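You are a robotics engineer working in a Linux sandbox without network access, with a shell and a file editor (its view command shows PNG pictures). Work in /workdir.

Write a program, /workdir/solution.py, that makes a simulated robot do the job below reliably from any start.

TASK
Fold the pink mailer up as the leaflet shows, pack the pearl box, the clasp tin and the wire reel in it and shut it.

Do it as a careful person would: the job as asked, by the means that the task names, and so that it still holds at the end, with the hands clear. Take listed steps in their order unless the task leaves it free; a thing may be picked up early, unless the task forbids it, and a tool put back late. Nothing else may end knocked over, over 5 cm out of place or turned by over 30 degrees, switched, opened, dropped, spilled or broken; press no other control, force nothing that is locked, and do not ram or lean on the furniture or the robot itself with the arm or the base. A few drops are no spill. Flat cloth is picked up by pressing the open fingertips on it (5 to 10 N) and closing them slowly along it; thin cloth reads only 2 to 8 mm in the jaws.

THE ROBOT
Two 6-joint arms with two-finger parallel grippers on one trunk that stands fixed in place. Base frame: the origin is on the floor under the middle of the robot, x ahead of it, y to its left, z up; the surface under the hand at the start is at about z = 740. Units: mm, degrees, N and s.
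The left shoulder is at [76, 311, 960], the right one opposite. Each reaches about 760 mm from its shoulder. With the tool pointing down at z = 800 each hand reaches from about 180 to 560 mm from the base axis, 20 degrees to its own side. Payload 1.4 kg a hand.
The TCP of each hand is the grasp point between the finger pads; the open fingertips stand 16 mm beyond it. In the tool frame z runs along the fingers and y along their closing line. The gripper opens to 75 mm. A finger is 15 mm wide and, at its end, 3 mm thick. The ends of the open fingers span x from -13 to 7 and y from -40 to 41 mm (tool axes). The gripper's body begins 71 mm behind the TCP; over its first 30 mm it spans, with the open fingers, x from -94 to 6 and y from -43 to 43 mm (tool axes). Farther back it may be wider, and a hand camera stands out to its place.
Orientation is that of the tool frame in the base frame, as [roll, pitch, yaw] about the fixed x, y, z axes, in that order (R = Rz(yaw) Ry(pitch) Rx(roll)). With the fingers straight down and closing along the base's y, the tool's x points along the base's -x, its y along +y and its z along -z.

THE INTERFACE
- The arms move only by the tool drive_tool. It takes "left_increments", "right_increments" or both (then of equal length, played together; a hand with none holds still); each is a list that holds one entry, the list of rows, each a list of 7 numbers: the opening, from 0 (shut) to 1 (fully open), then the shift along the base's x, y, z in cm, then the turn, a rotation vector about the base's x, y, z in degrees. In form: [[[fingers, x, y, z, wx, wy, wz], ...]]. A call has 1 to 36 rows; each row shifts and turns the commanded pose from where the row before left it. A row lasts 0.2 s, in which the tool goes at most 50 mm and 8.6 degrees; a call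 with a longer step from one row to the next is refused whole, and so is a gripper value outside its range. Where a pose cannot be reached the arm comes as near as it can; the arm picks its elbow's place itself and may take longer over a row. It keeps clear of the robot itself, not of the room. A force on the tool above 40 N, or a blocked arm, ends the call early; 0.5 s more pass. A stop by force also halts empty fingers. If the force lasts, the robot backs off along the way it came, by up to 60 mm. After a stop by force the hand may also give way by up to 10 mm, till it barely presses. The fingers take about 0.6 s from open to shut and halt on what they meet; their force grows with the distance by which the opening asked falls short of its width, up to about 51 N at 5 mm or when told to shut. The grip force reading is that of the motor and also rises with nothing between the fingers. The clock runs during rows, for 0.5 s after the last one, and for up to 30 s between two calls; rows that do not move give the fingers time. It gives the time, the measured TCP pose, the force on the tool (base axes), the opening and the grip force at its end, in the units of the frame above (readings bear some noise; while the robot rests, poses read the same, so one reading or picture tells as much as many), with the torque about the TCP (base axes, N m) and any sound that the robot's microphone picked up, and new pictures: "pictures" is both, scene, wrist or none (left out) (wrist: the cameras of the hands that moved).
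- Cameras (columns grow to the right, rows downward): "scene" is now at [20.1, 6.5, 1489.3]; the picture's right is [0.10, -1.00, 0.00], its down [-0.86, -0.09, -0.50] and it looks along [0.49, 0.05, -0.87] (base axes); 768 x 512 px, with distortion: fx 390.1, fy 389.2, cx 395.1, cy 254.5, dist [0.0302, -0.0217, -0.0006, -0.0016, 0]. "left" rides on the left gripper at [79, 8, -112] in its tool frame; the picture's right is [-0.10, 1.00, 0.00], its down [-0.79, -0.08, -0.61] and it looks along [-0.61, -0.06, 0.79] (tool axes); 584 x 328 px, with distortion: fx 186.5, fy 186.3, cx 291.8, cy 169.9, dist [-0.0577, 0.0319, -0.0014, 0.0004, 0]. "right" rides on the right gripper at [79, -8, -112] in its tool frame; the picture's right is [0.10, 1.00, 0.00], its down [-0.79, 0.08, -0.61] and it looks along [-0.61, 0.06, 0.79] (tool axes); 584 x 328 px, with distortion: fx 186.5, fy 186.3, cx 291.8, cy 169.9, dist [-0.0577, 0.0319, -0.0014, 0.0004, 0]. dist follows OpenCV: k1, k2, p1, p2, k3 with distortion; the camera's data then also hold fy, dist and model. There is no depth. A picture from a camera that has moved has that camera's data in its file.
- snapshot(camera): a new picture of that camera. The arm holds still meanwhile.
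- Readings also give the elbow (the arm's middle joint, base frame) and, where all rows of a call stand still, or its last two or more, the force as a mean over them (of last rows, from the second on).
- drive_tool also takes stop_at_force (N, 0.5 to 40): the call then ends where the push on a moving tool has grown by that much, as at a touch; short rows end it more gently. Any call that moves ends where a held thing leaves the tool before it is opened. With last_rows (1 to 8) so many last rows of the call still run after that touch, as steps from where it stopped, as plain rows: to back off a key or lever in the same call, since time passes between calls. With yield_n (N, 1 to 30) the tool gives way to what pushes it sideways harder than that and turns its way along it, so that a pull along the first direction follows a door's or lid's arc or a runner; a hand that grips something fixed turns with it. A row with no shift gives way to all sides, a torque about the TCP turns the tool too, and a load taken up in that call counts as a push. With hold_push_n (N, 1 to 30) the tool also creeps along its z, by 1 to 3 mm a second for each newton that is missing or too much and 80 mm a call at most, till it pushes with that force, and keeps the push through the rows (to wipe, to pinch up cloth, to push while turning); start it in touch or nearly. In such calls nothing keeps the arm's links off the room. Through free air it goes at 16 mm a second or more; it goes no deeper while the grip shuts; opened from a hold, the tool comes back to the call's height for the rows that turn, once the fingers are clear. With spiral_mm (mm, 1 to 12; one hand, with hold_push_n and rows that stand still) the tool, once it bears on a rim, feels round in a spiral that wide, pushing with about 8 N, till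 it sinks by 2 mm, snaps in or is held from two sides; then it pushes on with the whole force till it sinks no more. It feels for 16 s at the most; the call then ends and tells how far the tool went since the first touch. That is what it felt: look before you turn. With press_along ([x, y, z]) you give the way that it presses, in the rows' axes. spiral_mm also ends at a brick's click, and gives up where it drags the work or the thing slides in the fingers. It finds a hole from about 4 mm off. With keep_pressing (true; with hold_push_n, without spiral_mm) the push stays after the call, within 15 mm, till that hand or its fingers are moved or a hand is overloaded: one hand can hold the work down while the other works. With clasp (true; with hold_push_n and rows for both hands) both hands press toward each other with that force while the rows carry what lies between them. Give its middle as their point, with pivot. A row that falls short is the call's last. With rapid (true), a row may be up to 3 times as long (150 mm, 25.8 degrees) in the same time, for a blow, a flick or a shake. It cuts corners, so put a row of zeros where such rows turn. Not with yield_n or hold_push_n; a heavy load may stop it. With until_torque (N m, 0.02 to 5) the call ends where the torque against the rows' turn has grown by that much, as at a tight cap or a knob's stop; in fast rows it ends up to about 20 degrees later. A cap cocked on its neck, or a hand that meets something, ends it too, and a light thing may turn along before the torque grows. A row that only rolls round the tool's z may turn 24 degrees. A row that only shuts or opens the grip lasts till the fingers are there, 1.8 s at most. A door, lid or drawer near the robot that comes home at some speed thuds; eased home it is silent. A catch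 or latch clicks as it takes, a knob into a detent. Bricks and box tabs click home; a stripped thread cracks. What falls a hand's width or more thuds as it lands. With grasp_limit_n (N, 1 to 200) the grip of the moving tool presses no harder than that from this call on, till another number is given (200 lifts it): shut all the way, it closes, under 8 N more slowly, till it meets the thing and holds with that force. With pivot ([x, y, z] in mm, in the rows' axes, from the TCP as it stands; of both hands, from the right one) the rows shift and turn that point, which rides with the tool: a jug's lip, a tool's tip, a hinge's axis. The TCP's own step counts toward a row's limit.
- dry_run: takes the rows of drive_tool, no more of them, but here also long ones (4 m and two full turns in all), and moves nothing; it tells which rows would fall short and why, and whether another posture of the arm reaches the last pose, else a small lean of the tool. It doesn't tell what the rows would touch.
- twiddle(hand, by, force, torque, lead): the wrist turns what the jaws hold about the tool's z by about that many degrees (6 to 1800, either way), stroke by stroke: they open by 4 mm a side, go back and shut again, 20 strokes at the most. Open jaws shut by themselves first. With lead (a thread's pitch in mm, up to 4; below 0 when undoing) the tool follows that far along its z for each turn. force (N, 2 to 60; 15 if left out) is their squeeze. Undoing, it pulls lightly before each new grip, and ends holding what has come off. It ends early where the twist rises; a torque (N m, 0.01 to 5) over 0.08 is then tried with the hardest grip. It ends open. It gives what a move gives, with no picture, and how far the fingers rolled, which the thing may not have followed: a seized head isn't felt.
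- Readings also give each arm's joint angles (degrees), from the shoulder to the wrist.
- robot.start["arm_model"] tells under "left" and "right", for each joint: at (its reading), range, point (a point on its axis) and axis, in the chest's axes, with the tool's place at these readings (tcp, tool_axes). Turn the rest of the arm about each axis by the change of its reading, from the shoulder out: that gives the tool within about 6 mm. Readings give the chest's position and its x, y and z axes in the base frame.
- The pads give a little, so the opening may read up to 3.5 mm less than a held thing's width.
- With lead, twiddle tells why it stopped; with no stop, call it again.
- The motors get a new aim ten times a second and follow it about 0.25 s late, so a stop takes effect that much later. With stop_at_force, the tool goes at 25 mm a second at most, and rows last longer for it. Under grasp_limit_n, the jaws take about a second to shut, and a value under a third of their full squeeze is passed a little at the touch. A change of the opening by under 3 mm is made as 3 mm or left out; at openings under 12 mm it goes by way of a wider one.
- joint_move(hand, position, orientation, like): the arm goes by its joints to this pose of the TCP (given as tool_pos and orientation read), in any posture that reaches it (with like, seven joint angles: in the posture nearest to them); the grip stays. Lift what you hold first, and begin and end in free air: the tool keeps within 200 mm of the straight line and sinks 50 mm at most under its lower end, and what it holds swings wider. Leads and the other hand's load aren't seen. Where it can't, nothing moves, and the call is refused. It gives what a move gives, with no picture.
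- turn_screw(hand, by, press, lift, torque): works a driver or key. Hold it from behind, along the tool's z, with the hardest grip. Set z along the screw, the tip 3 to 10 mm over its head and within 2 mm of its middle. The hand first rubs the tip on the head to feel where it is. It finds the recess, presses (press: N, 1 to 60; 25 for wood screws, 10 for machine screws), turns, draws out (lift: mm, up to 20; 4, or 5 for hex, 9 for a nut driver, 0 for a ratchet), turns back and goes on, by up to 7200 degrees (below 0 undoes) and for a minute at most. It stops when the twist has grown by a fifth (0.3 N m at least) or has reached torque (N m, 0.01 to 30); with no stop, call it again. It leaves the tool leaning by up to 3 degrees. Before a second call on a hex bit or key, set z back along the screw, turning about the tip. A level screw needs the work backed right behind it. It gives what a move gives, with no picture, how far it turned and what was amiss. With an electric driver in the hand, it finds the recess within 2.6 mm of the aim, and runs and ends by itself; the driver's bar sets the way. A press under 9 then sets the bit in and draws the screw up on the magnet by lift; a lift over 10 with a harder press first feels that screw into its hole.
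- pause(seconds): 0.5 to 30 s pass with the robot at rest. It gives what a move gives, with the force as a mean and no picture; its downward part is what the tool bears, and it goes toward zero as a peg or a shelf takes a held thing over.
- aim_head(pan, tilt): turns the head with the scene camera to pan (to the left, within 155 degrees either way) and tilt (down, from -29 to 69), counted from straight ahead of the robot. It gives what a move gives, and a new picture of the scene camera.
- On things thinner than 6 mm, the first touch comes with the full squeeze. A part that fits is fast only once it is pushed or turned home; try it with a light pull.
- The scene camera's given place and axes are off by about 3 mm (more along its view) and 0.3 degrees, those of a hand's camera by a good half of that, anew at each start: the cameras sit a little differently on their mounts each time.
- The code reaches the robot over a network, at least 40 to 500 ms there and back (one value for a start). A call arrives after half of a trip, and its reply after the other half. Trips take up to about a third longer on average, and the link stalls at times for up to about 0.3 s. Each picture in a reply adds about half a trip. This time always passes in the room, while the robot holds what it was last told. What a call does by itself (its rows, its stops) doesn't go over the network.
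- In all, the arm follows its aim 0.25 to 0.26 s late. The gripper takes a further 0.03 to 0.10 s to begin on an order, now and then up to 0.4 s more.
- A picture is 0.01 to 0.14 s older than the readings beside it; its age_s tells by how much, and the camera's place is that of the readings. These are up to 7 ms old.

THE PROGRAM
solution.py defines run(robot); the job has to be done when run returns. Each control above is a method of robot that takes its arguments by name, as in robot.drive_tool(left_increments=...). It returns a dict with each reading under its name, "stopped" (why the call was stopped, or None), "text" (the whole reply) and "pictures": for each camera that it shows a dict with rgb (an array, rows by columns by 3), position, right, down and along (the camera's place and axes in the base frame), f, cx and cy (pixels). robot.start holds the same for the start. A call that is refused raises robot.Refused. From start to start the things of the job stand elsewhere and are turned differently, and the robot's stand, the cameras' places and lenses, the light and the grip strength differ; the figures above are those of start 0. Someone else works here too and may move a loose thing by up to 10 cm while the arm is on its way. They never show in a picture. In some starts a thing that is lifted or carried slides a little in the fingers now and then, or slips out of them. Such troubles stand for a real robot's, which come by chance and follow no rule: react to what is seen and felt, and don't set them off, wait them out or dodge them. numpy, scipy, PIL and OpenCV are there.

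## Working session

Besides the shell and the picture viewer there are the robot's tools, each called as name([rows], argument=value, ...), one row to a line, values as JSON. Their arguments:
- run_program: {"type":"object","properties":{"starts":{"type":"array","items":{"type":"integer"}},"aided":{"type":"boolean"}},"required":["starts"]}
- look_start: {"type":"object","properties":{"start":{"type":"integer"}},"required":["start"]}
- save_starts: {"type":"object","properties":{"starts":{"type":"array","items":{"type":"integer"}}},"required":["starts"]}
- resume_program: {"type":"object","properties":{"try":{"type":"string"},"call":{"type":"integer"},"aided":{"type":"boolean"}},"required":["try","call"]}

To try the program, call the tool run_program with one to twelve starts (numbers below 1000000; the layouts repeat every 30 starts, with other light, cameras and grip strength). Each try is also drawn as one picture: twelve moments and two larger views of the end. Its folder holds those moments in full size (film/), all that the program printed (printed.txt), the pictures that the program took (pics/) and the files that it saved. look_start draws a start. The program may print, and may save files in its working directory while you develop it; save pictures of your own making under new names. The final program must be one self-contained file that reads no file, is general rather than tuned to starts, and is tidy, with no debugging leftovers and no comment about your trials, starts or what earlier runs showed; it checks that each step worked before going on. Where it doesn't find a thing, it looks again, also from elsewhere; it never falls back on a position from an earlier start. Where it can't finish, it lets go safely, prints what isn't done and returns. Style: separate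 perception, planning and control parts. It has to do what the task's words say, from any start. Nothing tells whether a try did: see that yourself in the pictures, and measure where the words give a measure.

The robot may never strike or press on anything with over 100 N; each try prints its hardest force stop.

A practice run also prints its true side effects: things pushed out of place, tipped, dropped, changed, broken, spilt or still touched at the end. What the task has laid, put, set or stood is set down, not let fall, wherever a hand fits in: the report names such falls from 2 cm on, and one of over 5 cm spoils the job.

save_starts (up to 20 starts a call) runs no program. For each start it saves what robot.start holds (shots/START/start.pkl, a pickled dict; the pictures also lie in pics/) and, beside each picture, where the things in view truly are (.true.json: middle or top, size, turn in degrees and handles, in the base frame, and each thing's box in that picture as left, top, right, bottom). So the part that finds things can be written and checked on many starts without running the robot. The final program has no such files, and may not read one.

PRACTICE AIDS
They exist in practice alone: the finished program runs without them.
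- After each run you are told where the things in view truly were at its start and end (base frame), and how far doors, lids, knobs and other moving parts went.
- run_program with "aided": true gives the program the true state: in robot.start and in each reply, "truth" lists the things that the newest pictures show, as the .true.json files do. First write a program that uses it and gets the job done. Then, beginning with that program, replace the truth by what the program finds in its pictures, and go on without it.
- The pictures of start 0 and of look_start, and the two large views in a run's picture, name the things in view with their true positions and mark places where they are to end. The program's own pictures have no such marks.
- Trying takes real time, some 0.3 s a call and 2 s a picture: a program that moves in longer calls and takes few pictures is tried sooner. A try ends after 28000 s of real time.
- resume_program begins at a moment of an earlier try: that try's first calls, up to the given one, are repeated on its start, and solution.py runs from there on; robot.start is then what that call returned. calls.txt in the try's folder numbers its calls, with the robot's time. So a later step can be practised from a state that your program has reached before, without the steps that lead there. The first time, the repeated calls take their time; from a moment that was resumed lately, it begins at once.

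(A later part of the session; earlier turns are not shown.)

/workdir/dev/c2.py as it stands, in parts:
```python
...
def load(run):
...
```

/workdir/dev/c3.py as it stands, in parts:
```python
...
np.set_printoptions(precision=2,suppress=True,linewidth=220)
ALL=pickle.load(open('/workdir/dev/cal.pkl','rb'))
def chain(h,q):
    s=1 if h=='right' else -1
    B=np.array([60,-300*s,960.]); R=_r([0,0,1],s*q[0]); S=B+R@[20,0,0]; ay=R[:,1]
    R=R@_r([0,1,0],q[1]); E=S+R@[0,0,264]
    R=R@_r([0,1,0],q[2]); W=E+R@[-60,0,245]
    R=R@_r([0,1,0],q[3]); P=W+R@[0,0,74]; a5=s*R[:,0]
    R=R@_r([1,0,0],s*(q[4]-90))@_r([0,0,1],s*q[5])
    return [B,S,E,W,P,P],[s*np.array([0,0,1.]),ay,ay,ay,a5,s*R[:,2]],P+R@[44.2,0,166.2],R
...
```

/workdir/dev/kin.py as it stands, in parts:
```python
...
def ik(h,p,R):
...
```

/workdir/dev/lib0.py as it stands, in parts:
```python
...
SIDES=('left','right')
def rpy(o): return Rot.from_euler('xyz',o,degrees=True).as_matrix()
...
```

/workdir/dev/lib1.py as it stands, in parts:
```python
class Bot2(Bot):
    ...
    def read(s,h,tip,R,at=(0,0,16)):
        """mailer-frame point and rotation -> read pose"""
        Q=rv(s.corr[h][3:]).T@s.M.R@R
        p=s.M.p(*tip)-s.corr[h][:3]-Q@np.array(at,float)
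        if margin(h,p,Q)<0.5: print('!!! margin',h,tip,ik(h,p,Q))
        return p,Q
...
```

```bash
cd /workdir; cat > dev/c5.py <<'E'
exec(open('/workdir/dev/c3.py').read().split("if __name__")[0])
import glob
for f in sorted(glob.glob('runs/0*/log.pkl')):
    L=pickle.load(open(f,'rb'))
    for h in SIDES:
        T=[];E=[]
        for l in L:
            r=l['r']
            if 'p' not in l or h+'_force' not in r: continue
            if 'short' in r['text'] or r['stopped']: break
            q=ik(h,r[h+'_tool_pos'],rpy(r[h+'_orientation'])); qc=ik(h,l['p'][h],l['R'][h])
            if q is None or qc is None: continue
            O,A,P,R=chain(h,q)
            T.append([(np.cross(P-o,r[h+'_force'])/1000+r[h+'_wrist_torque'])@a for o,a in zip(O,A)]); E.append(np.radians(q-qc))
        T=np.array(T);E=np.array(E)
        if len(T)<5: continue
        k=(T*E).sum(0)/(E*E).sum(0)
        print(f[5:16],h,len(T),'K',k,'res',(T-k*E).std(0),'max',np.degrees(abs(E).max(0)))
E
python3 dev/c5.py
```

```text
003_start8/ left 10 K [ 10.49 -20.29  69.54  -7.81  -8.52   3.61] res [0.09 0.25 0.31 0.27 0.07 0.03] max [0.5  0.4  0.48 0.65 0.46 0.7 ]
003_start8/ right 10 K [-47.63  -0.13  25.48   7.48 -27.62 -13.44] res [0.16 0.18 0.26 0.22 0.08 0.03] max [0.22 0.54 0.49 0.54 0.22 0.24]
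005_start8/ left 29 K [81.65 69.88  6.57 12.5  12.19 11.75] res [0.31 0.32 0.27 0.21 0.15 0.07] max [1.8  2.19 0.56 4.56 3.74 1.73]
005_start8/ right 29 K [-222.61   89.15   59.69    5.87  -13.03   12.29] res [0.26 0.43 0.37 0.17 0.13 0.04] max [0.1  2.38 1.43 3.54 0.31 0.5 ]
006_start8/ left 20 K [38.5  22.12 47.44 19.38  7.71  8.13] res [0.22 0.44 0.61 0.34 0.12 0.07] max [0.72 0.81 0.94 2.09 1.61 0.97]
006_start8/ right 20 K [ 86.01  69.49  68.52  13.26 -15.52  24.27] res [0.24 0.35 0.25 0.22 0.11 0.05] max [0.08 2.66 0.93 3.09 0.22 0.39]
007_start8/ left 18 K [60.07 33.1  48.42 12.82 10.04  9.46] res [0.33 0.31 0.51 0.28 0.14 0.06] max [1.65 0.88 1.07 3.74 4.75 1.93]
007_start8/ right 18 K [102.32  73.61  47.56  10.95  29.74  22.83] res [0.27 0.39 0.54 0.3  0.15 0.06] max [0.43 3.96 1.97 5.66 0.71 0.73]
008_start6/ left 27 K [69.05 97.42 63.73 11.7   3.45 10.94] res [0.23 0.91 0.53 0.37 0.07 0.06] max [0.7  2.12 2.39 4.32 0.32 0.64]
008_start6/ right 27 K [64.43 52.11 85.03 10.24 10.54 10.44] res [0.33 0.43 0.46 0.28 0.1  0.05] max [1.31 1.3  1.59 7.56 3.44 1.35]
009_start8/ left 6 K [ 26.92 -12.59  32.43  91.71  -2.83  14.1 ] res [0.1  0.17 0.18 0.09 0.08 0.03] max [0.22 0.54 0.63 0.15 0.84 0.26]
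009_start8/ right 6 K [ -0.83 -17.86 152.88 -70.17  -0.88   8.08] res [0.22 0.39 0.86 0.82 0.06 0.09] max [0.38 1.07 0.43 0.47 0.26 0.35]
010_start6/ left 33 K [102.92  83.52  65.24   9.77  10.68  13.24] res [0.21 0.3  0.39 0.3  0.1  0.04] max [0.39 3.33 2.13 4.11 1.16 0.64]
010_start6/ right 33 K [38.47 55.57 51.75  6.22 11.34  8.44] res [0.53 0.46 0.7  0.48 0.25 0.05] max [0.9  2.12 2.5  7.24 3.4  1.7 ]
011_start8/ left 15 K [26.43 -3.28 14.74 85.41 -3.74 12.02] res [0.17 0.23 0.32 0.13 0.1  0.03] max [0.2  0.23 0.42 0.27 0.63 0.23]
011_start8/ right 15 K [65.47 70.12 36.68 13.48  4.58 14.55] res [0.26 0.52 0.72 0.53 0.14 0.08] max [1.11 3.97 2.06 7.23 1.71 1.01]
012_start15 left 95 K [-1.09  0.29 18.54 -0.28  3.23  2.59] res [0.2  0.22 0.33 0.24 0.1  0.04] max [0.43 0.88 1.1  0.74 0.54 0.8 ]
012_start15 right 95 K [ 4.23  4.69 -1.74  0.54 -1.46  0.05] res [0.16 0.23 0.31 0.21 0.1  0.04] max [ 5.66  2.93  7.47 10.41  2.7  28.13]
012_start27 left 93 K [ 6.71 -0.22 -1.79  6.99  0.66  1.84] res [0.2  0.17 0.35 0.26 0.1  0.05] max [0.4  0.85 1.19 1.24 0.59 0.54]
012_start27 right 93 K [  2.93  -6.28  21.54 -14.46   0.69   2.77] res [0.18 0.22 0.31 0.24 0.09 0.05] max [0.46 0.98 1.09 0.88 0.88 0.71]
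012_start8/ left 96 K [ 1.74  1.52  1.26 -0.14 -1.88 -0.1 ] res [0.19 0.2  0.32 0.2  0.09 0.04] max [ 0.86  4.59 14.38 17.37  3.45 21.  ]
012_start8/ right 96 K [-1.84 -1.46  1.23  1.59 -2.89 -0.09] res [0.19 0.19 0.37 0.25 0.09 0.04] max [0.47 0.87 2.16 3.47 0.86 2.38]
```

```bash
cd /workdir; cat runs/012_start8/printed.txt | head; cat > dev/c6.py <<'E'
exec(open('/workdir/dev/c3.py').read().split("if __name__")[0])
for run in ('012_start8','012_start15'):
  L=pickle.load(open(f'runs/{run}/log.pkl','rb'))
  for i,l in enumerate(L):
    r=l['r']
    for h in SIDES:
        q=ik(h,r[h+'_tool_pos'],rpy(r[h+'_orientation'])); qc=ik(h,l['p'][h],l['R'][h])
        if abs(q-qc).max()>2: print(run,i,h,l['tag'],q,qc,r['time_s'],[x for x in r['text'].split('\n') if not x.startswith(('left','right','chest','head'))])
E
python3 dev/c6.py | head -20
```

```text
012_start8 45 left cal [ 29.94  37.4  131.1  -33.89  85.85 -76.71] [ 29.08  32.81 145.48 -51.26  89.3  -97.72] 149.4 ['time_s: 149.4']
012_start8 92 right cal [ 17.    11.35 151.6  -32.67  68.78 -71.15] [ 16.99  10.48 153.76 -36.14  69.64 -73.53] 302.2 ['time_s: 302.2']
012_start15 91 right cal [ 36.99  31.43 120.92 -11.35  91.07  69.22] [ 40.79  28.5  128.39 -21.76  93.77  97.35] 347.2 ['time_s: 347.2']
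012_start15 93 right  [-24.17   5.31 110.43  61.36  90.66 -19.85] [-29.83   2.49 108.91  68.6   90.   -29.83] 358.3 ['time_s: 358.3']
```

```bash
cd /workdir; sed -n '44,49p;91,97p' runs/012_start8/calls.txt | cut -c1-250; python3 - <<'E'
import pickle
L=pickle.load(open('runs/012_start8/log.pkl','rb'))
for i in (44,45,46,91,92,93): print(i,L[i]['r']['time_s'],list(L[i]['r']['pictures']),L[i]['r']['left_joint angles'],L[i]['r']['right_joint angles'])
E
```

```text
44 137.4 s drive_tool
45 141.4 s drive_tool
46 149.4 s drive_tool
47 151.9 s drive_tool
48 159.9 s drive_tool
49 161.0 s drive_tool
91 289.4 s drive_tool
92 294.2 s drive_tool
93 302.2 s drive_tool
94 303.5 s drive_tool
95 307.1 s drive_tool
96 314.5 s drive_tool
44 141.4 ['left'] [34.3, 59.1, 0.0, 57.3, 53.0, 69.4, 29.8] [-30.2, 2.4, 0.0, 108.8, 68.8, 90.3, -30.0]
45 149.4 [] [29.9, 37.4, 0.0, 131.1, -33.9, 85.9, -76.7] [-30.2, 2.4, 0.0, 108.8, 68.8, 90.3, -30.0]
46 151.9 ['left'] [28.8, 33.2, 0.0, 145.8, -51.8, 89.0, -97.6] [-30.2, 2.4, 0.0, 108.8, 68.8, 90.3, -30.0]
91 294.2 ['right'] [-29.9, 3.1, 0.0, 108.6, 68.2, 90.3, -30.0] [14.0, 49.8, 0.0, 83.2, 60.6, 39.8, 0.3]
92 302.2 [] [-29.9, 3.1, 0.0, 108.6, 68.2, 90.3, -30.0] [17.0, 11.3, 0.0, 151.6, -32.7, 68.8, -71.1]
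93 303.5 ['right'] [-29.9, 3.1, 0.0, 108.6, 68.2, 90.3, -30.0] [17.3, 10.4, 0.0, 153.8, -35.7, 69.8, -73.0]
```

```bash
cd /workdir; ls runs/003_start8/pics runs/004_start8/pics | grep png | tr '\n' ' '; ls pics; cat dev/e1.py | head -40
```

```text
000_left.png 000_right.png 000_scene.png 001_scene.png 009_left.png 009_right.png 009_scene.png 015_scene.png 016_left.png 016_right.png 016_scene.png 017_left.png 017_right.png 017_scene.png 000_left.png 000_right.png 000_scene.png 002_left.png 002_right.png 002_scene.png 012_left.png 012_scene.png 023_left.png 024_scene.png 025_left.png 025_scene.png 026_left.png 026_scene.png 027_left.png 027_scene.png 028_left.png 028_scene.png 029_left.png 029_scene.png 030_left.png 030_scene.png 031_left.png 031_scene.png 032_left.png 032_scene.png leaf.png
o8.png
ov0.png
ov1.png
ov2.png
ov3.png
ov4.png
t.png
def run(robot):
    b=Bot(robot)
    try:
        print(robot.start.get('truth'))
        b.move(left=[((300,330,950),DOWN)],right=[((300,-330,950),DOWN)],pictures='scene'); print(b.last['text']); b.angles()
        for i in range(3): b.move(left=[(None,None)],right=[(None,None)])
        for i in range(3): b.move(left=[(b.p['left']+[0,0,-2],None)],right=[(b.p['right']+[2,0,0],None)])
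        b.move(left=[((350,250,800),DOWN)],right=[((350,-250,800),DOWN)],pictures='both')
        for i in range(2): b.move(left=[(None,None)],right=[(None,None)])
        # show gripper to the head camera
        b.move(left=[((300,250,1100),DOWN)],right=[((300,-250,1100),DOWN)])
        H=rv([0,-90,0])@DOWN
        b.move(left=[((330,110,1250),rv([0,0,-30])@H)],right=[((330,-110,1250),rv([0,0,30])@H,0)])
        r=robot.aim_head(pan=0,tilt=45); b.note(r); print(r['text'])
        L=rv([0,0,-30]); Rr=rv([0,0,30])
        b.move(left=[(None,L@rv([90,0,0])@H)],right=[(None,Rr@rv([-90,0,0])@H,0)],pictures='both')
        b.move(left=[(None,L@H),(None,L@rv([-90,0,0])@H)],right=[(None,Rr@H),(None,Rr@rv([90,0,0])@H,0)],pictures='both')
        print(robot.dry_run(left_increments=[[[1,50,0,0,0,0,0]]])['text'])
    finally: b.save()
```

View /workdir/runs/011_start8/film.png

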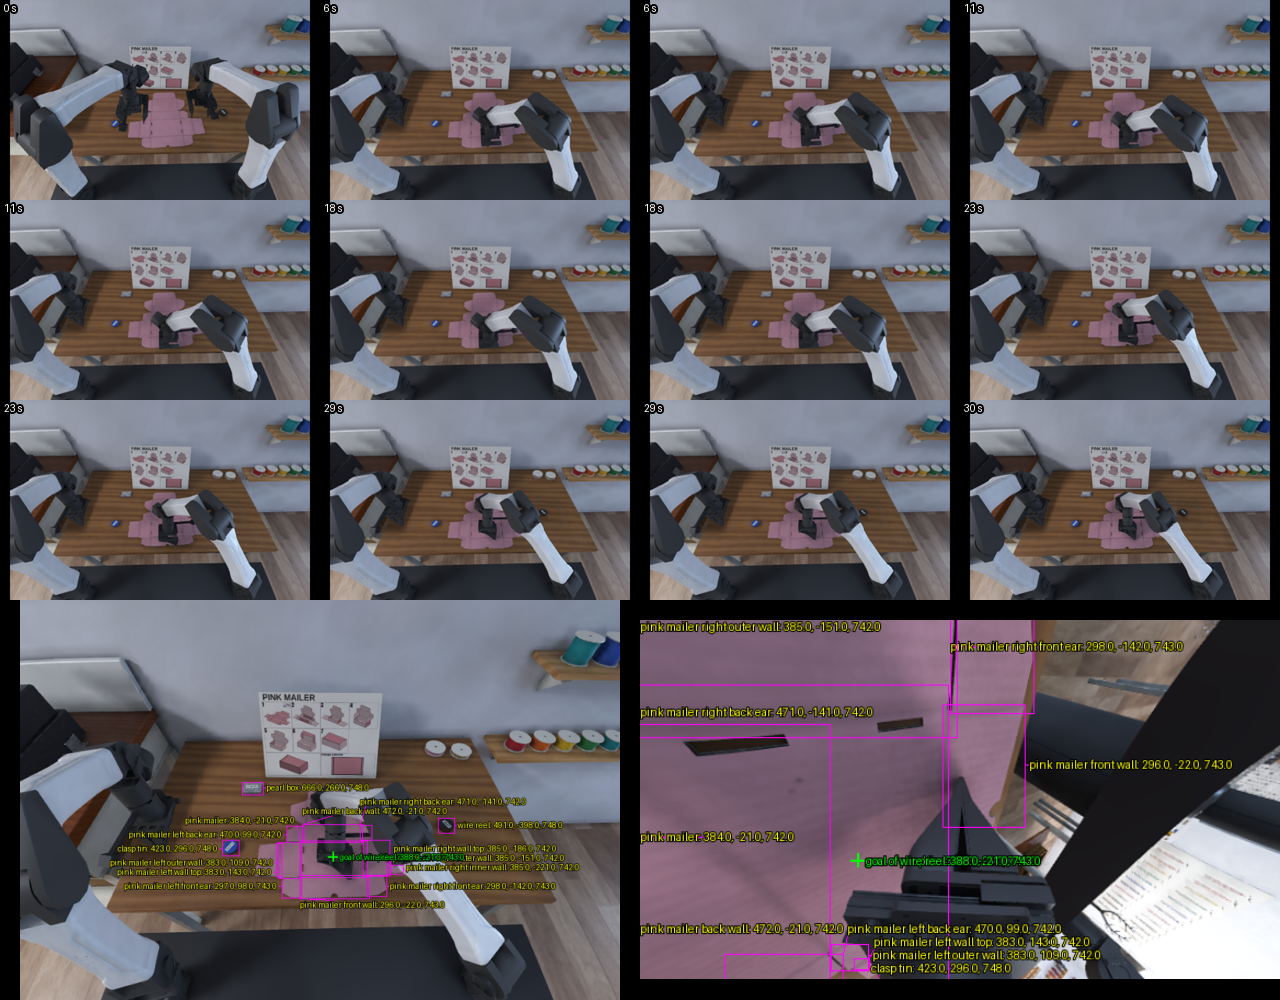

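```bash
cd /workdir; python3 - <<'E'
import cv2,numpy as np
ims=[cv2.imread(f'runs/003_start8/pics/{n}_scene.png')[60:400,130:660] for n in ('015','016','017')]+[cv2.resize(cv2.imread('runs/003_start8/pics/016_left.png'),(530,340))]
ims=[(255*(cv2.resize(i,None,fx=1.5,fy=1.5,interpolation=cv2.INTER_CUBIC)/255.)**0.6).astype(np.uint8) for i in ims]
cv2.imwrite('pics/t.png',np.vstack([np.hstack(ims[:2]),np.hstack(ims[2:])]))
E
```

```text
(no output)
```

View /workdir/pics/t.png

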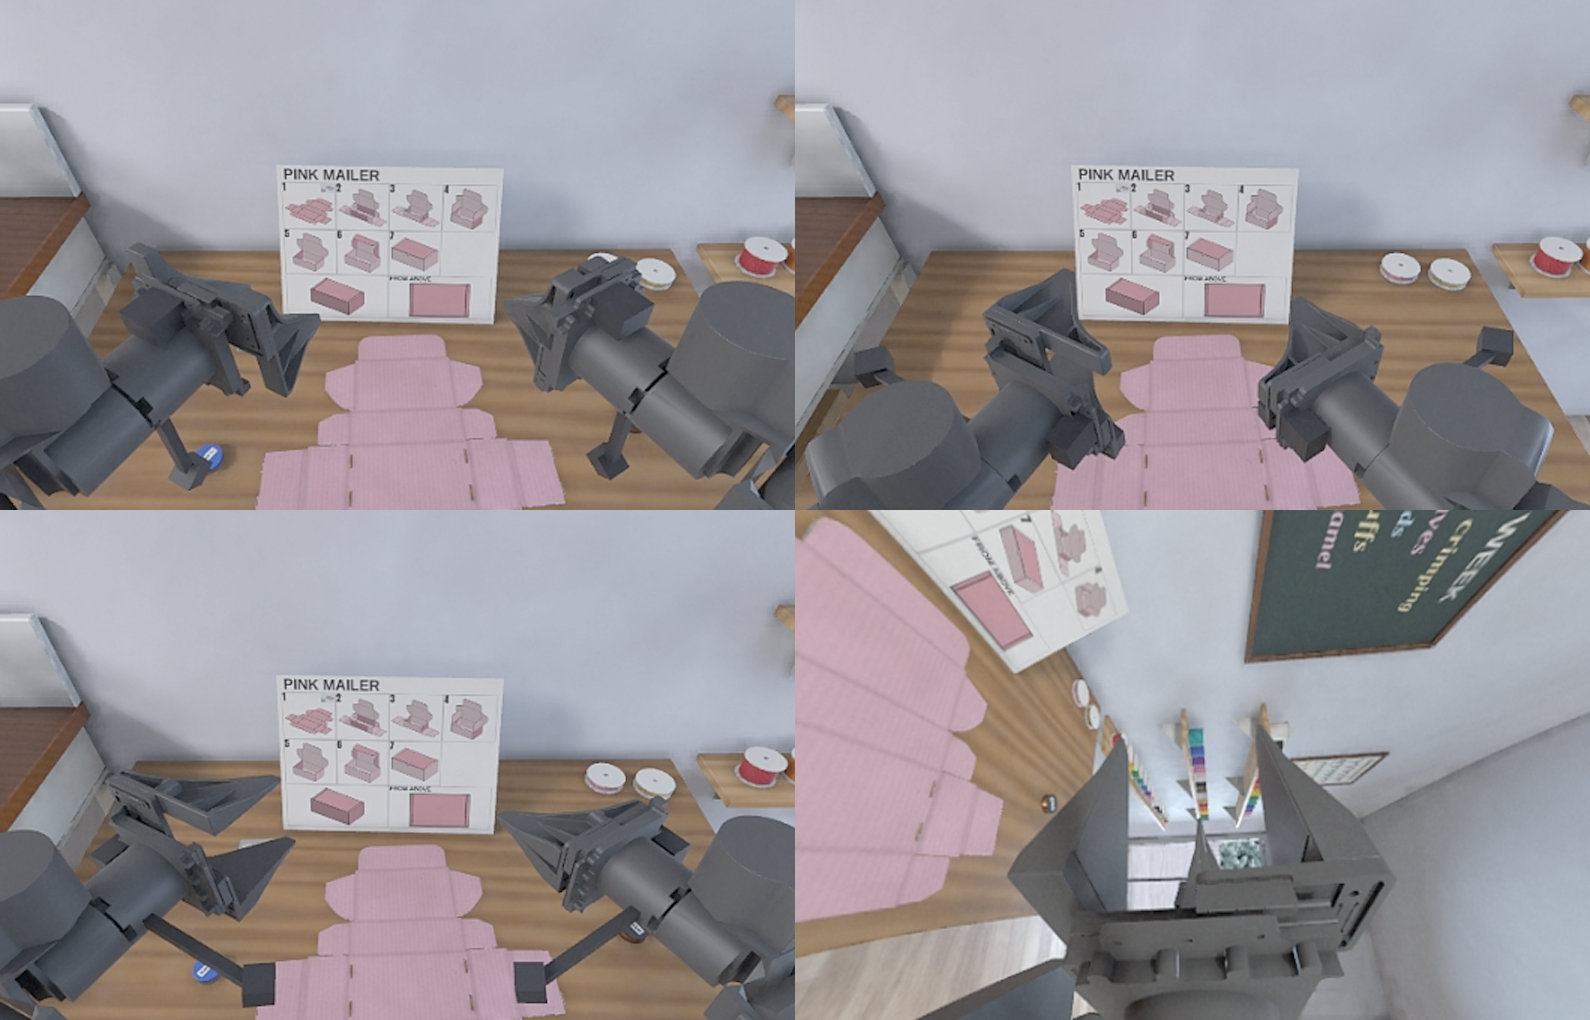

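```bash
mkdir -p /workdir/src; cd /workdir/src; cat > a_geom.py <<'E'
"""Folds a roll-end mailer from its flat blank, packs three things in it and shuts it.

Parts: geometry and models, perception, planning, control, and the job itself.
Units are mm, degrees and N. The mailer's own frame has X to the right of someone
who faces its front wall, Y towards the lid and Z up from the table.
"""
from dataclasses import dataclass, field, replace

import cv2
import numpy as np
from scipy.ndimage import map_coordinates
from scipy.optimize import least_squares
from scipy.spatial.transform import Rotation

TABLE_Z = 740.0
LEFT, RIGHT = "left", "right"
SIDES = (LEFT, RIGHT)
SIGN = {LEFT: -1, RIGHT: 1}
OTHER = {LEFT: RIGHT, RIGHT: LEFT}
EX, EY, EZ = np.eye(3)


class Failure(Exception):
    """A step of the job cannot be finished."""


# ======================================================================================
# Geometry
# ======================================================================================

def vec(*values):
    return np.array(values, float)


def unit(v):
    v = np.asarray(v, float)
    return v / np.linalg.norm(v)


def sin(degrees):
    return np.sin(np.radians(degrees))


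def cos(degrees):
    return np.cos(np.radians(degrees))


def wrap(degrees, period=360.0):
    return (degrees + period / 2) % period - period / 2


def turn(rotation_vector):
    """Rotation matrix of a rotation vector in degrees."""
    return cv2.Rodrigues(np.radians(np.asarray(rotation_vector, float)))[0]


def turn_vector(matrix):
    return Rotation.from_matrix(matrix).as_rotvec(degrees=True)


def tool_axes(along, camera_side):
    """Tool orientation with the fingers pointing along a direction and the camera to one side."""
    z = unit(along)
    x = unit(np.asarray(camera_side, float) - z * (z @ camera_side))
    return np.column_stack([x, np.cross(z, x), z])


@dataclass
class Pose:
    p: np.ndarray
    R: np.ndarray = field(default_factory=lambda: np.eye(3))

    def __matmul__(self, other):
        return Pose(self.p + self.R @ other.p, self.R @ other.R)

    def inverse(self):
        return Pose(-self.R.T @ self.p, self.R.T)

    def apply(self, points):
        return np.asarray(points, float) @ self.R.T + self.p

    def shifted(self, offset):
        return Pose(self.p + offset, self.R)

    def turned(self, rotation_vector, about):
        R = turn(rotation_vector)
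        return Pose(about + R @ (self.p - about), R @ self.R)

    def towards(self, other, share):
        return Pose(self.p + share * (other.p - self.p),
                    turn(share * turn_vector(other.R @ self.R.T)) @ self.R)


E
cat > b_arm.py <<'E'
# ======================================================================================
# Model of an arm
# ======================================================================================

JOINT_LOW = vec(-148, -88, 20, -88, 2, -118)
JOINT_HIGH = vec(173, 118, 175, 88, 178, 118)
JOINT_STIFFNESS = vec(80, 80, 80, 10, 10, 10) * 1000 * np.pi / 180    # N mm per degree
JOINT_FRICTION = vec(0.12, 0.37, 0.22, 0.29, 0.27, 0.2)                # degrees of lag
UPPER_ARM, FOREARM, WRIST_LINK = 264.0, vec(-60, 0, 245), 74.0
WRIST_TO_TCP = vec(44.2, 0, 166.2)
TCP_TO_TIP = Pose(vec(3, 0, 16.5))
FULL_GAP = 75.0


class ArmModel:
    """Kinematics of one arm, as its motors read it and as it truly stands.

    The errors are six joint offsets, the shift and tilt of the arm's foot, and the
    shift and tilt of the hand camera on its mount.
    """

    ERROR_SPREAD = vec(1.2, 2, 2.5, 3, 2, 2, 5, 5, 4, 0.8, 0.8, 1.7, 1.7, 2.2, 0.2, 0.2)

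    def __init__(self, side):
        self.sign = SIGN[side]
        self.foot = vec(60, -300 * self.sign, 960)
        self.errors = np.zeros(16)

    def chain(self, q):
        """Points on the six joint axes, the axes, and the TCP's pose."""
        R = turn(EZ * self.sign * q[0])
        shoulder, pitch_axis = self.foot + 20 * R[:, 0], R[:, 1]
        R = R @ turn(EY * q[1])
        elbow = shoulder + UPPER_ARM * R[:, 2]
        R = R @ turn(EY * q[2])
        wrist = elbow + R @ FOREARM
        R = R @ turn(EY * q[3])
        knuckle, swing_axis = wrist + WRIST_LINK * R[:, 2], self.sign * R[:, 0]
        R = R @ turn(EX * self.sign * (q[4] - 90)) @ turn(EZ * self.sign * q[5])
        points = np.array([self.foot, shoulder, elbow, wrist, knuckle, knuckle])
        axes = np.array([self.sign * EZ, pitch_axis, pitch_axis, pitch_axis, swing_axis,
                         self.sign * R[:, 2]])
        return points, axes, Pose(knuckle + R @ WRIST_TO_TCP, R)

    def read_tcp(self, q):
        return self.chain(q)[2]

    def read_joints(self, tcp):
        """Joint angles for a TCP pose as it is read; a pose too far off gives a straight elbow."""
        knuckle = tcp.p - tcp.R @ WRIST_TO_TCP - self.foot
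        heading = np.degrees(np.arctan2(knuckle[1], knuckle[0]))
        plane = turn(EZ * heading)
        along = plane.T @ tcp.R[:, 2]
        pitch = np.degrees(np.arctan2(along[0], along[2])) % 360
        swing = -np.degrees(np.arcsin(np.clip(along[1], -1, 1)))
        wrist = plane.T @ knuckle - 20 * EX - WRIST_LINK * vec(sin(pitch), 0, cos(pitch))
        forearm = np.linalg.norm(FOREARM)
        bend = np.arccos(np.clip((wrist @ wrist - UPPER_ARM ** 2 - forearm ** 2)
                                 / (2 * UPPER_ARM * forearm), -1, 1))
        shoulder = np.degrees(np.arctan2(wrist[0], wrist[2])
                              - np.arctan2(forearm * np.sin(bend), UPPER_ARM + forearm * np.cos(bend)))
        elbow = np.degrees(bend + np.arctan2(-FOREARM[0], FOREARM[2]))
        roll = (plane @ turn(EY * pitch) @ turn(EX * swing)).T @ tcp.R
        return vec(self.sign * heading, shoulder, elbow, pitch - shoulder - elbow,
                   90 + self.sign * swing, self.sign * np.degrees(np.arctan2(roll[1, 0], roll[0, 0])))

    def footing(self, errors):
        tilt = turn([errors[9], errors[10], 0])
        return Pose(self.foot + errors[6:9] - tilt @ self.foot, tilt)

    def tip(self, q, errors=None):
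        """True pose of the point between the fingertips at these joint readings."""
        errors = self.errors if errors is None else errors
        return self.footing(errors) @ self.read_tcp(q + errors[:6]) @ TCP_TO_TIP

    def joints(self, tip):
        """Joint readings at which the fingertips truly have this pose."""
        tcp = self.footing(self.errors).inverse() @ tip @ TCP_TO_TIP.inverse()
        return self.read_joints(tcp) - self.errors[:6]

    def camera(self, q, mount, errors=None):
        """True pose of the hand camera, whose given pose in the tool's frame is mount."""
        errors = self.errors if errors is None else errors
        true_mount = Pose(mount.p + errors[11:14], mount.R @ turn([errors[14], errors[15], 0]))
        return self.tip(q, errors) @ TCP_TO_TIP.inverse() @ true_mount

    def margin(self, tip):
        """Degrees that the joints have left to their limits at this pose."""
        q = self.joints(tip)
        return min((q - JOINT_LOW).min(), (JOINT_HIGH - q).min())

    def jacobian(self, q, point):
        """Shift of a point on the tool (mm) and turn of the tool per degree of each joint."""
        points, axes, _ = self.chain(q)
        return np.vstack([np.radians(np.cross(axes, point - points)).T, axes.T])

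    def wind_up(self, q, force, point):
        """How far the soft joints must be aimed past q to exert this force at this point."""
        return np.degrees(self.jacobian(q, point)[:3].T @ force) / JOINT_STIFFNESS


E
cat > f_control.py <<'E'
# ======================================================================================
# Control
# ======================================================================================

@dataclass
class Goal:
    """Where the fingertips are to be, how far apart, and the force that they are to exert.

    The force acts at `contact`, a point in the frame of the fingertips.
    """
    pose: Pose
    gap: float = 0.0
    force: np.ndarray = field(default_factory=lambda: np.zeros(3))
    contact: np.ndarray = field(default_factory=lambda: np.zeros(3))

    def towards(self, other, share):
        def mix(a, b):
            return a + share * (np.asarray(b, float) - a)
        return Goal(self.pose.towards(other.pose, share), other.gap,
                    mix(self.force, other.force), mix(self.contact, other.contact))

    def seen_from(self, frame):
        """This goal, given in a frame, in the coordinates that the frame is given in."""
        return replace(self, pose=frame @ self.pose, force=frame.R @ self.force)


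class Hand:
    """State of one arm: what it was last told and what it last read."""

    def __init__(self, side, reply):
        self.side = side
        self.model = ArmModel(side)
        self.read(reply)
        self.goal = Goal(self.tip, self.gap)
        self.forget_aim()

    def read(self, reply):
        orientation = Rotation.from_euler("xyz", reply[self.side + "_orientation"], degrees=True)
        self.tcp = Pose(vec(*reply[self.side + "_tool_pos"]), orientation.as_matrix())
        self.q = self.model.read_joints(self.tcp)
        self.gap = min(reply[self.side + "_finger_gap"], FULL_GAP)
        self.force = -vec(*reply[self.side + "_force"])

    @property
    def tip(self):
        return self.model.tip(self.q)

    def forget_aim(self):
        """After a stop the robot goes on from where it stands, not from where it was sent."""
        self.aim = self.q.copy()
        self.trim = np.zeros(6)
        self.goal = Goal(self.tip, self.goal.gap)

    def aim_for(self, goal):
        q = self.model.joints(goal.pose)
        return q + self.model.wind_up(q, goal.force, goal.pose.apply(goal.contact))


class Motion:
    """Moves the two soft arms along goals for their true fingertips."""

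    ROW_TIME, MAX_ROWS = 0.2, 36

    def __init__(self, robot):
        self.robot = robot
        self.hands = {side: Hand(side, robot.start) for side in SIDES}
        self.reply = robot.start

    def __getitem__(self, side):
        return self.hands[side]

    def _rows(self, hand, aims):
        """Rows of drive_tool that lead through these (joint aim, gap) pairs."""
        rows, before = [], hand.model.read_tcp(hand.aim)
        for q, gap in aims:
            after = hand.model.read_tcp(q)
            shift, spin = after.p - before.p, turn_vector(after.R @ before.R.T)
            parts = int(max(np.linalg.norm(shift) / 48, np.linalg.norm(spin) / 8.4)) + 1
            rows += [[float(v) for v in (gap / FULL_GAP, *shift / parts / 10, *spin / parts)]] * parts
            before = after
        return rows

    def _play(self, aims, rest=0, **options):
        rows = {side: self._rows(self[side], aims[side]) for side in aims}
        count = max(len(r) for r in rows.values()) + rest
        for side, r in rows.items():
            r += [[r[-1][0]] + [0.0] * 6] * (count - len(r))
            self[side].aim = aims[side][-1][0]
        for first in range(0, count, self.MAX_ROWS):
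            self.reply = self.robot.drive_tool(
                **{side + "_increments": [r[first:first + self.MAX_ROWS]] for side, r in rows.items()},
                **options)
            for hand in self.hands.values():
                hand.read(self.reply)
            if self.reply["stopped"] or "short" in self.reply["text"]:
                for side in rows:
                    self[side].forget_aim()
                return False
        return True

    def move(self, paths, speed=120.0, rest=0, keep_trim=False, **options):
        """Leads the hands along straight lines through lists of goals, in step with each other."""
        aims = {side: [] for side in paths}
        for index in range(max(len(goals) for goals in paths.values())):
            legs = {side: (self[side].goal, goals[min(index, len(goals) - 1)])
                    for side, goals in paths.items()}
            length = max(max(np.linalg.norm(b.pose.p - a.pose.p),
                             3 * np.linalg.norm(turn_vector(b.pose.R @ a.pose.R.T)),
                             3 * np.linalg.norm(b.force - a.force)) for a, b in legs.values())
            count = int(length / (speed * self.ROW_TIME)) + 1
            for side, (a, b) in legs.items():
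                aims[side] += [(self[side].aim_for(a.towards(b, (k + 1) / count)), b.gap)
                               for k in range(count)]
                self[side].goal = b
        for side, path in aims.items():
            hand, old_trim = self[side], self[side].trim
            if not keep_trim:
                last_leg = path[-1][0] - (path[-3][0] if len(path) > 2 else hand.aim - old_trim)
                hand.trim = JOINT_FRICTION * np.tanh(last_leg / 0.5)
            aims[side] = [(q + old_trim + (hand.trim - old_trim) * (k + 1) / len(path), gap)
                          for k, (q, gap) in enumerate(path)]
        return self._play(aims, rest, **options)

    def travel(self, goals, **options):
        """Takes the hands through free air to one goal each, joint by joint."""
        ends = {side: self[side].aim_for(goal) for side, goal in goals.items()}
        count = int(max(np.linalg.norm((ends[side] - self[side].aim) * vec(1.4, 1.4, 1.3, 1.2, 1, 1))
                        for side in goals) / 7) + 2
        shares = np.linspace(0, 1, count + 1)[1:]
        shares = (shares + shares ** 2 * (3 - 2 * shares)) / 2
        aims = {}
        for side, goal in goals.items():
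            hand, way = self[side], ends[side] - self[side].aim
            hand.goal, hand.trim = goal, JOINT_FRICTION * np.tanh(way / 0.5)
            aims[side] = [(hand.aim + s * (way + hand.trim), goal.gap) for s in shares]
        return self._play(aims, **options)

    def settle(self, *sides, tolerance=1.2, tries=3, ignore=None):
        """Trims the aims till the fingertips are at their goals, but for the direction `ignore`."""
        for _ in range(tries):
            aims = {}
            for side in sides:
                hand = self[side]
                tip, goal = hand.tip, hand.goal.pose
                miss, twist = goal.p - tip.p, turn_vector(goal.R @ tip.R.T)
                if ignore is not None:
                    miss = miss - ignore * (miss @ ignore)
                if np.linalg.norm(miss) > tolerance or np.linalg.norm(twist) > tolerance:
                    step = hand.model.joints(Pose(tip.p + miss, goal.R)) - hand.q
                    step *= min(1.0, 4.0 / np.abs(step).max())
                    hand.trim = hand.trim + step
                    aims[side] = [(hand.aim + step / 2, hand.goal.gap), (hand.aim + step, hand.goal.gap)]
            if not aims:
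                return
            self._play(aims)

    def set_gap(self, gaps, limit=None):
        """Opens or shuts the fingers where the hands stand, and waits for them."""
        for side, gap in gaps.items():
            self[side].goal = replace(self[side].goal, gap=gap)
        options = {} if limit is None else {"grasp_limit_n": limit}
        self._play({side: [(self[side].aim, gap)] for side, gap in gaps.items()}, rest=3, **options)


E
cat > ../dev/c7.py <<'E'
exec(''.join(open('/workdir/src/'+f).read() for f in ('a_geom.py','b_arm.py')))
import pickle
np.set_printoptions(precision=2,suppress=True,linewidth=220)
ALL=pickle.load(open('/workdir/dev/cal.pkl','rb')); out={}
for (run,h),D in ALL.items():
    m=ArmModel(h)
    def res(e):
        o=[]
        for d in D:
            t=m.tip(d['q'],e)@TCP_TO_TIP.inverse()@Pose(e[11:14]+[0,0,16]); o.append(np.r_[t.p-d['c'],4*turn_vector(t.R@d['Rt'].T)])
        return np.r_[np.ravel(o),e/m.ERROR_SPREAD]
    e=least_squares(res,np.zeros(16)).x; print(run,h,e,res(e)[:-16].reshape(-1,6).std(0)); out.setdefault(int(run.split('start')[1]),{})[h]=[round(float(v),2) for v in e]
open('/workdir/dev/calib.txt','w').write(repr(out))
E
python3 ../dev/c7.py
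```

```text
012_start8 left [ 0.38 -0.21  1.09 -0.14  0.83  2.19  7.23 -0.47  2.52  0.89 -0.29 -2.78  1.42  0.28  0.    0.  ] [0.82 1.04 1.02 0.97 1.53 1.18]
012_start8 right [-0.14  0.16  0.29  2.56 -1.42 -1.55 12.85  0.02 -2.2  -0.97 -0.63 -0.36 -0.27 -1.94  0.    0.  ] [0.75 1.13 0.96 1.04 1.18 0.88]
012_start27 left [-0.5  -0.41  1.05  2.58 -0.32 -1.83 15.19 -5.53  1.23  0.75  0.09 -2.06  2.01 -2.71  0.    0.  ] [1.07 1.18 0.91 0.94 1.56 1.1 ]
012_start27 right [ 0.03  0.43  0.62  0.97 -0.04  0.85  6.92 -0.37  0.11 -0.49 -0.64  0.38  0.34 -2.34  0.    0.  ] [0.85 1.3  0.91 0.81 0.88 0.92]
012_start15 left [-0.98  0.39  0.08 -0.06 -1.88 -1.4  -1.39 -0.87  2.63  0.57 -0.12  0.66  0.86 -2.91  0.    0.  ] [1.   1.15 1.18 0.95 1.21 1.06]
012_start15 right [-0.63  0.09  0.82 -1.09 -3.66  1.8  -0.6  -5.97 -1.57 -0.57 -0.87 -1.95  1.22  0.22  0.    0.  ] [0.95 1.17 1.09 0.84 1.24 1.14]
```

```bash
cd /workdir; cat > dev/h.py <<'E'
import pickle, base64
np.set_printoptions(precision=1, suppress=True, linewidth=200)
SHORT={'front wall':'front','back wall':'back','lid':'lid'}
def short(n):
    n=n[12:]
    for a,b in (('right ','R'),('left ','L')):
        if n.startswith(a): return {'front ear':'front_ear','back ear':'back_ear','outer wall':'outer','wall top':'top','inner wall':'inner','lid wing':'wing'}[n[len(a):]]+b
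    return SHORT.get(n,'tuck' if 'tuck' in n else n)
def things(r):
    t=r.get('truth',[])
    return t['things'] if isinstance(t,dict) else t
class Spy:
    def __init__(s,robot,n=0): s.robot=robot; s.start=robot.start; s.Refused=robot.Refused; s.n=n; s.log=[]; s.tag=''; s.ang={}; s.M=None; s.m=None; s.take(robot.start)
    def take(s,r):
        for x in things(r):
            if x['name']=='pink mailer': s.M=Pose(vec(*x['centre'][:2],740),turn(EZ*x['yaw'])); s.raw=(x['centre'],x['yaw'],x['tilt'])
            elif 'now' in x: s.ang[short(x['name'])]=x['now']
    def __getattr__(s,k):
        def f(**kw):
            r=getattr(s.robot,k)(**kw); s.n+=1; s.take(r)
            s.log.append(dict(n=s.n,tag=s.tag,call=k,r=dict(r),errors={h:s.m[h].model.errors.copy() for h in SIDES} if s.m else None))
            odd=[x for x in r['text'].split('\n') if not x.startswith(('left_','right_','chest','head','time_s','left joints','right joints'))]
            if odd and k!='snapshot': print('   !',s.n,' | '.join(odd)[:260])
            return r
        return f
    def save(s): pickle.dump(s.log,open('log.pkl','wb'))
class X:
    """experiment helper, all in the mailer frame"""
    def __init__(s,robot,start=None,state=None):
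        s.spy=Spy(robot); s.m=Motion(s.spy); s.spy.m=s.m; s.M=s.spy.M
        if state:
            d=pickle.loads(base64.b64decode(state)); s.spy.n=d['n']; s.spy.ang=dict(d['ang'],**s.spy.ang); s.M=Pose(*d['M']); s.spy.M=s.spy.M or s.M
            for h in SIDES:
                a=s.m[h]; a.model.errors,a.aim,a.trim,g=d[h]; a.goal=Goal(Pose(g[0],g[1]),*g[2:])
        else:
            for h in SIDES: s.m[h].model.errors=np.array(CALIB[start][h]); s.m[h].forget_aim()
    def ckpt(s,name):
        d=dict(n=s.spy.n,ang=s.spy.ang,M=(s.M.p,s.M.R))
        for h in SIDES: a=s.m[h]; g=a.goal; d[h]=(a.model.errors,a.aim,a.trim,(g.pose.p,g.pose.R,g.gap,g.force,g.contact))
        open(f'ck_{name}.txt','w').write(base64.b64encode(pickle.dumps(d)).decode()); print('CKPT',name,s.spy.n)
    def W(s,h,g):
        w=g.seen_from(s.M); mg=s.m[h].model.margin(w.pose)
        if mg<2: print('   MARGIN',h,g.pose.p,s.m[h].model.joints(w.pose))
        return w
    def move(s,left=None,right=None,**kw): return s.m.move({h:[s.W(h,g) for g in (p if isinstance(p,list) else [p])] for h,p in ((LEFT,left),(RIGHT,right)) if p is not None},**kw)
    def travel(s,left=None,right=None,**kw): return s.m.travel({h:s.W(h,g) for h,g in ((LEFT,left),(RIGHT,right)) if g is not None},**kw)
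    def goal(s,h): return s.m[h].goal.seen_from(s.M.inverse())
    def tip(s,h): return s.M.inverse()@s.m[h].tip
    def sync(s): s.see(); s.M=s.spy.M
    def see(s,*cams):
        for c in cams or ('scene',): s.spy.snapshot(camera=c)
    def show(s,tag,*hs):
        o=f'{s.spy.n} {tag}:'
        for h in hs:
            t=s.tip(h); g=s.goal(h); o+=f' {h[0]} {t.p} e{t.p-g.pose.p} r{turn_vector(t.R@g.pose.R.T)} F{s.M.R.T@s.m[h].force} g{s.m[h].gap}'
        print(o); print('      ',s.spy.raw,{k:round(v) for k,v in s.spy.ang.items() if abs(v)>1.5})
def park(x,*hs):
    x.m.travel({h:Goal(Pose(vec(270,-SIGN[h]*400,930),tool_axes(-EZ,-EX)),0) for h in hs})
E
cat > dev/mk.sh <<'E'
# usage: mk.sh experiment.py [checkpoint file]
cd /workdir
{ cat src/a_geom.py src/b_arm.py src/f_control.py dev/h.py; echo "CALIB=$(cat dev/calib.txt)"; if [ -n "$2" ]; then echo "STATE='$(cat $2)'"; else echo STATE=None; fi; cat dev/steps.py dev/$1; } > solution.py
python3 -m py_compile solution.py
E
cat > dev/steps.py <<'E'
def pinch_lift(x,h,edge,out,length,R0,upto,press=18,grip=10,verbose=True):
    """edge: point on the free edge; out: outward unit; length: edge to hinge"""
    gap=min(75,length+10); mid=edge+out*(5-gap/2); axis=np.cross(out,EZ)
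    P=Pose(mid+EZ*1.5,R0).turned(axis*-2.5,mid+EZ*1.5)
    s=np.sign(P.R[:,1]@-out); B=vec(0,s*gap/2,0)
    x.travel(**{h:Goal(P.shifted(EZ*60),gap)})
    x.move(**{h:Goal(P.shifted(EZ*8),gap)}); x.m.settle(h); x.show('over',h)
    x.move(**{h:[Goal(P,gap,contact=B),Goal(P,gap,-EZ*4,B)]},speed=40,keep_trim=True,pictures='wrist'); x.show('touch',h)
    x.m.set_gap({h:0},limit=grip); x.show('shut',h)
    g=x.m[h].gap; P=Pose(x.tip(h).p*[1,1,0]+EZ*1.5,P.R); B=vec(0,s*g/2,0); piv=P.apply(B)
    x.move(**{h:Goal(P,0,-EZ*press,B)},keep_trim=True,speed=80,pictures='wrist'); x.show('press',h)
    for a in (np.arange(8,upto+.1,8) if verbose else [upto]):
        x.move(**{h:Goal(P.turned(axis*a,piv),0,-EZ*press,B)},keep_trim=True,speed=50,pictures='wrist'); x.show(f'lift {a}',h)
E
cat > dev/e6.py <<'E'
def run(robot):
    x=X(robot,8,STATE)
    try:
        park(x,LEFT,RIGHT); x.sync()
        pinch_lift(x,RIGHT,vec(50,-119.5,0),-EY,63,tool_axes(-EZ,EX),48)
        g=x.goal(RIGHT); x.m.set_gap({RIGHT:75})
        x.move(right=[Goal(g.pose,75),Goal(g.pose.shifted(EZ*60),75)],pictures='both'); x.show('end',RIGHT)
    finally: x.spy.save()
E
sh dev/mk.sh e6.py
```

```text
(no output)
```

run_program(starts=[8], aided=true)

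```text
start 8: the program ran to its end; ended at 30 s after 15 calls; force stops 1, the hardest at 53 N; side effects: mailer front is still touched; picture: runs/013_start8/film.png
truly, at the start (base frame, mm): pink mailer middle [394.0, -21.0, 741.0], turned -88.0 degrees; pearl box middle [666.0, 266.0, 748.0], turned 91.0 degrees; pink mailer inside top [398.0, -21.0, 743.0], turned -88.0 degrees; clasp tin middle [423.0, 296.0, 748.0], turned 148.0 degrees; wire reel middle [491.0, -398.0, 748.0], turned 29.0 degrees; pink mailer right wall top middle [400.0, -186.0, 741.0], turned to 0.0 degrees (shut 90.0, open 0.0); pink mailer right outer wall middle [399.0, -151.0, 741.0], turned to -0.0 degrees (shut 90.0, open 0.0); pink mailer right front ear middle [312.0, -144.0, 741.0], turned to -0.0 degrees (shut 90.0, open 0.0); pink mailer right inner wall middle [402.0, -220.0, 741.0], turned to 0.0 degrees (shut 90.0, open 0.0); pink mailer left front ear middle [303.0, 95.0, 741.0], turned to -0.0 degrees (shut 90.0, open 0.0); pink mailer left outer wall middle [389.0, 109.0, 741.0], turned to -0.0 degrees (shut 90.0, open 0.0); pink mailer left wall top middle [387.0, 144.0, 741.0], turned to 0.0 degrees (shut 90.0, open 0.0); pink mailer right back ear middle [485.0, -138.0, 741.0], turned to 0.0 degrees (shut 90.0, open 0.0); pink mailer left inner wall middle [386.0, 178.0, 741.0], turned to 0.0 degrees (shut 90.0, open 0.0); pink mailer front wall middle [306.0, -25.0, 741.0], turned to 0.0 degrees (shut 90.0, open 0.0); pink mailer left back ear middle [476.0, 102.0, 741.0], turned to 0.0 degrees (shut 90.0, open 0.0)
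truly, at the end (base frame, mm): pink mailer middle [454.0, -5.0, 742.0], turned -92.0 degrees; pearl box middle [666.0, 266.0, 748.0], turned 91.0 degrees; pink mailer inside top [458.0, -5.0, 743.0], turned -92.0 degrees; clasp tin middle [423.0, 296.0, 748.0], turned 148.0 degrees; wire reel middle [491.0, -398.0, 748.0], turned 29.0 degrees; pink mailer front wall middle [367.0, -2.0, 742.0], turned to -0.5 degrees (shut 90.0, open 0.0); pink mailer right front ear middle [363.0, -122.0, 742.0], turned to 1.3 degrees (shut 90.0, open 0.0); pink mailer right outer wall middle [450.0, -135.0, 742.0], turned to -0.1 degrees (shut 90.0, open 0.0); pink mailer right wall top middle [448.0, -170.0, 742.0], turned to 0.2 degrees (shut 90.0, open 0.0); pink mailer left front ear middle [372.0, 118.0, 742.0], turned to 1.1 degrees (shut 90.0, open 0.0); pink mailer right inner wall middle [447.0, -204.0, 742.0], turned to 0.2 degrees (shut 90.0, open 0.0); pink mailer left outer wall middle [459.0, 125.0, 742.0], turned to -0.0 degrees (shut 90.0, open 0.0); pink mailer back wall middle [543.0, -9.0, 742.0], turned to 0.0 degrees (shut 90.0, open 0.0); pink mailer right back ear middle [537.0, -128.0, 742.0], turned to 0.3 degrees (shut 90.0, open 0.0); pink mailer left wall top middle [460.0, 159.0, 742.0], turned to -0.0 degrees (shut 90.0, open 0.0); pink mailer left back ear middle [545.0, 111.0, 742.0], turned to 0.1 degrees (shut 90.0, open 0.0)
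truly, parts that move: pink mailer right wall top turns from 90 (shut) to 0 (open) degrees: 0 at the start, 0 to 0.2 on the way, 0.2 at the end; pink mailer right outer wall turns from 90 (shut) to 0 (open) degrees: -0 at the start, -0.1 to -0 on the way, -0.1 at the end; pink mailer right front ear turns from 90 (shut) to 0 (open) degrees: -0 at the start, -0 to 1.3 on the way, 1.3 at the end; pink mailer right inner wall turns from 90 (shut) to 0 (open) degrees: 0 at the start, 0 to 0.2 on the way, 0.2 at the end; pink mailer left front ear turns from 90 (shut) to 0 (open) degrees: -0 at the start, -0 to 1.1 on the way, 1.1 at the end; pink mailer left outer wall turns from 90 (shut) to 0 (open) degrees: -0 at the start, -0 to 0.1 on the way, -0 at the end; pink mailer left wall top turns from 90 (shut) to 0 (open) degrees: 0 at the start, -0.1 to 0 on the way, -0 at the end; pink mailer right back ear turns from 90 (shut) to 0 (open) degrees: 0 at the start, 0 to 0.3 on the way, 0.3 at the end
4 over: r [ 49.3 -87.9   8.6] e[-0.7  0.1 -0.9] r[ 0.   0.2 -0.2] F[ 1.7 -0.5 -0.5] g73.3
       ([394.0, -21.0, 741.0], -88.0, 0) {}
5 touch: r [ 50.1 -91.2  -0.9] e[ 0.1 -3.2 -2.4] r[-0.7 -0.1 -0.1] F[-0.2 -0.2 -4.3] g73.3
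       ([394.0, -21.0, 741.0], -88.0, 0) {}
6 shut: r [  50.4 -100.     0.8] e[  0.4 -12.   -0.7] r[-2.4 -0.1 -0.1] F[ 0.3 -0.9 -5.2] g0.0
       ([408.0, -20.0, 742.0], -87.0, 0) {}
7 press: r [  49.1 -102.1   -0.9] e[-1.3 -2.1 -2.4] r[-1.   0.3 -0.2] F[  1.4  -1.  -20.7] g0.0
       ([408.0, -20.0, 742.0], -87.0, 0) {}
8 lift 8.0: r [  49.5 -101.5   -1. ] e[-0.9 -1.5 -2.5] r[-0.   0.3 -0.1] F[ -0.1   1.9 -17.6] g0.0
       ([408.0, -20.0, 742.0], -87.0, 0) {}
9 lift 16.0: r [  49.7 -100.8   -0.6] e[-0.7 -0.8 -2.1] r[ 0.1  0.3 -0.1] F[  0.4   2.6 -17.4] g0.0
       ([408.0, -20.0, 742.0], -87.0, 0) {}
10 lift 24.0: r [  49.8 -100.4   -0.7] e[-0.6 -0.4 -2.2] r[0.2 0.4 0.1] F[ -1.3   0.6 -17.1] g0.0
       ([408.0, -20.0, 742.0], -87.0, 0) {}
11 lift 32.0: r [ 50.1 -99.2  -0.8] e[-0.3  0.8 -2.3] r[0.3 0.2 0.1] F[ -1.8   2.9 -18.2] g0.0
       ([408.0, -20.0, 742.0], -87.0, 0) {}
12 lift 40.0: r [ 50.1 -98.7  -1. ] e[-0.4  1.3 -2.5] r[0.6 0.3 0.3] F[ -1.    1.5 -19.2] g0.0
       ([408.0, -20.0, 742.0], -87.0, 0) {}
   MARGIN right [  50.4 -100.     1.5] [ 38.6  71.2  59.2  86.2  65.5 -61.9]
13 lift 48.0: r [ 49.6 -98.6  -1.3] e[-0.9  1.4 -2.8] r[ 1.3 -0.  -0.3] F[ -7.7   9.9 -24.3] g0.0
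       ([408.0, -20.0, 742.0], -87.0, 0) {}
   ! 14 stops so far: 1, the hardest at 53 N | stopped in row 1 (right hand): the force on the tool passed its limit at 53 N (the readings are from after the stop); the commanded pose is now the measured one
   MARGIN right [  50.4 -100.     1.5] [ 38.6  71.2  59.2  86.2  65.5 -61.9]
   MARGIN right [  50.4 -100.    61.5] [ 38.4  63.9  59.3  93.4  65.6 -62. ]
   ! 15 right hand out of reach, approached as far as the arm can: row 3 (row 3: joint 4 at its end (1 is at the shoulder); short by 11.0 mm and 0.0 degrees) | stops so far: 1, the hardest at 53 N
15 end: r [ 33.8 -93.5  28. ] e[0. 0. 0.] r[0. 0. 0.] F[ 0.2  4.7 -7.8] g74.1
       ([454.0, -5.0, 742.0], -92.0, 0) {}
```

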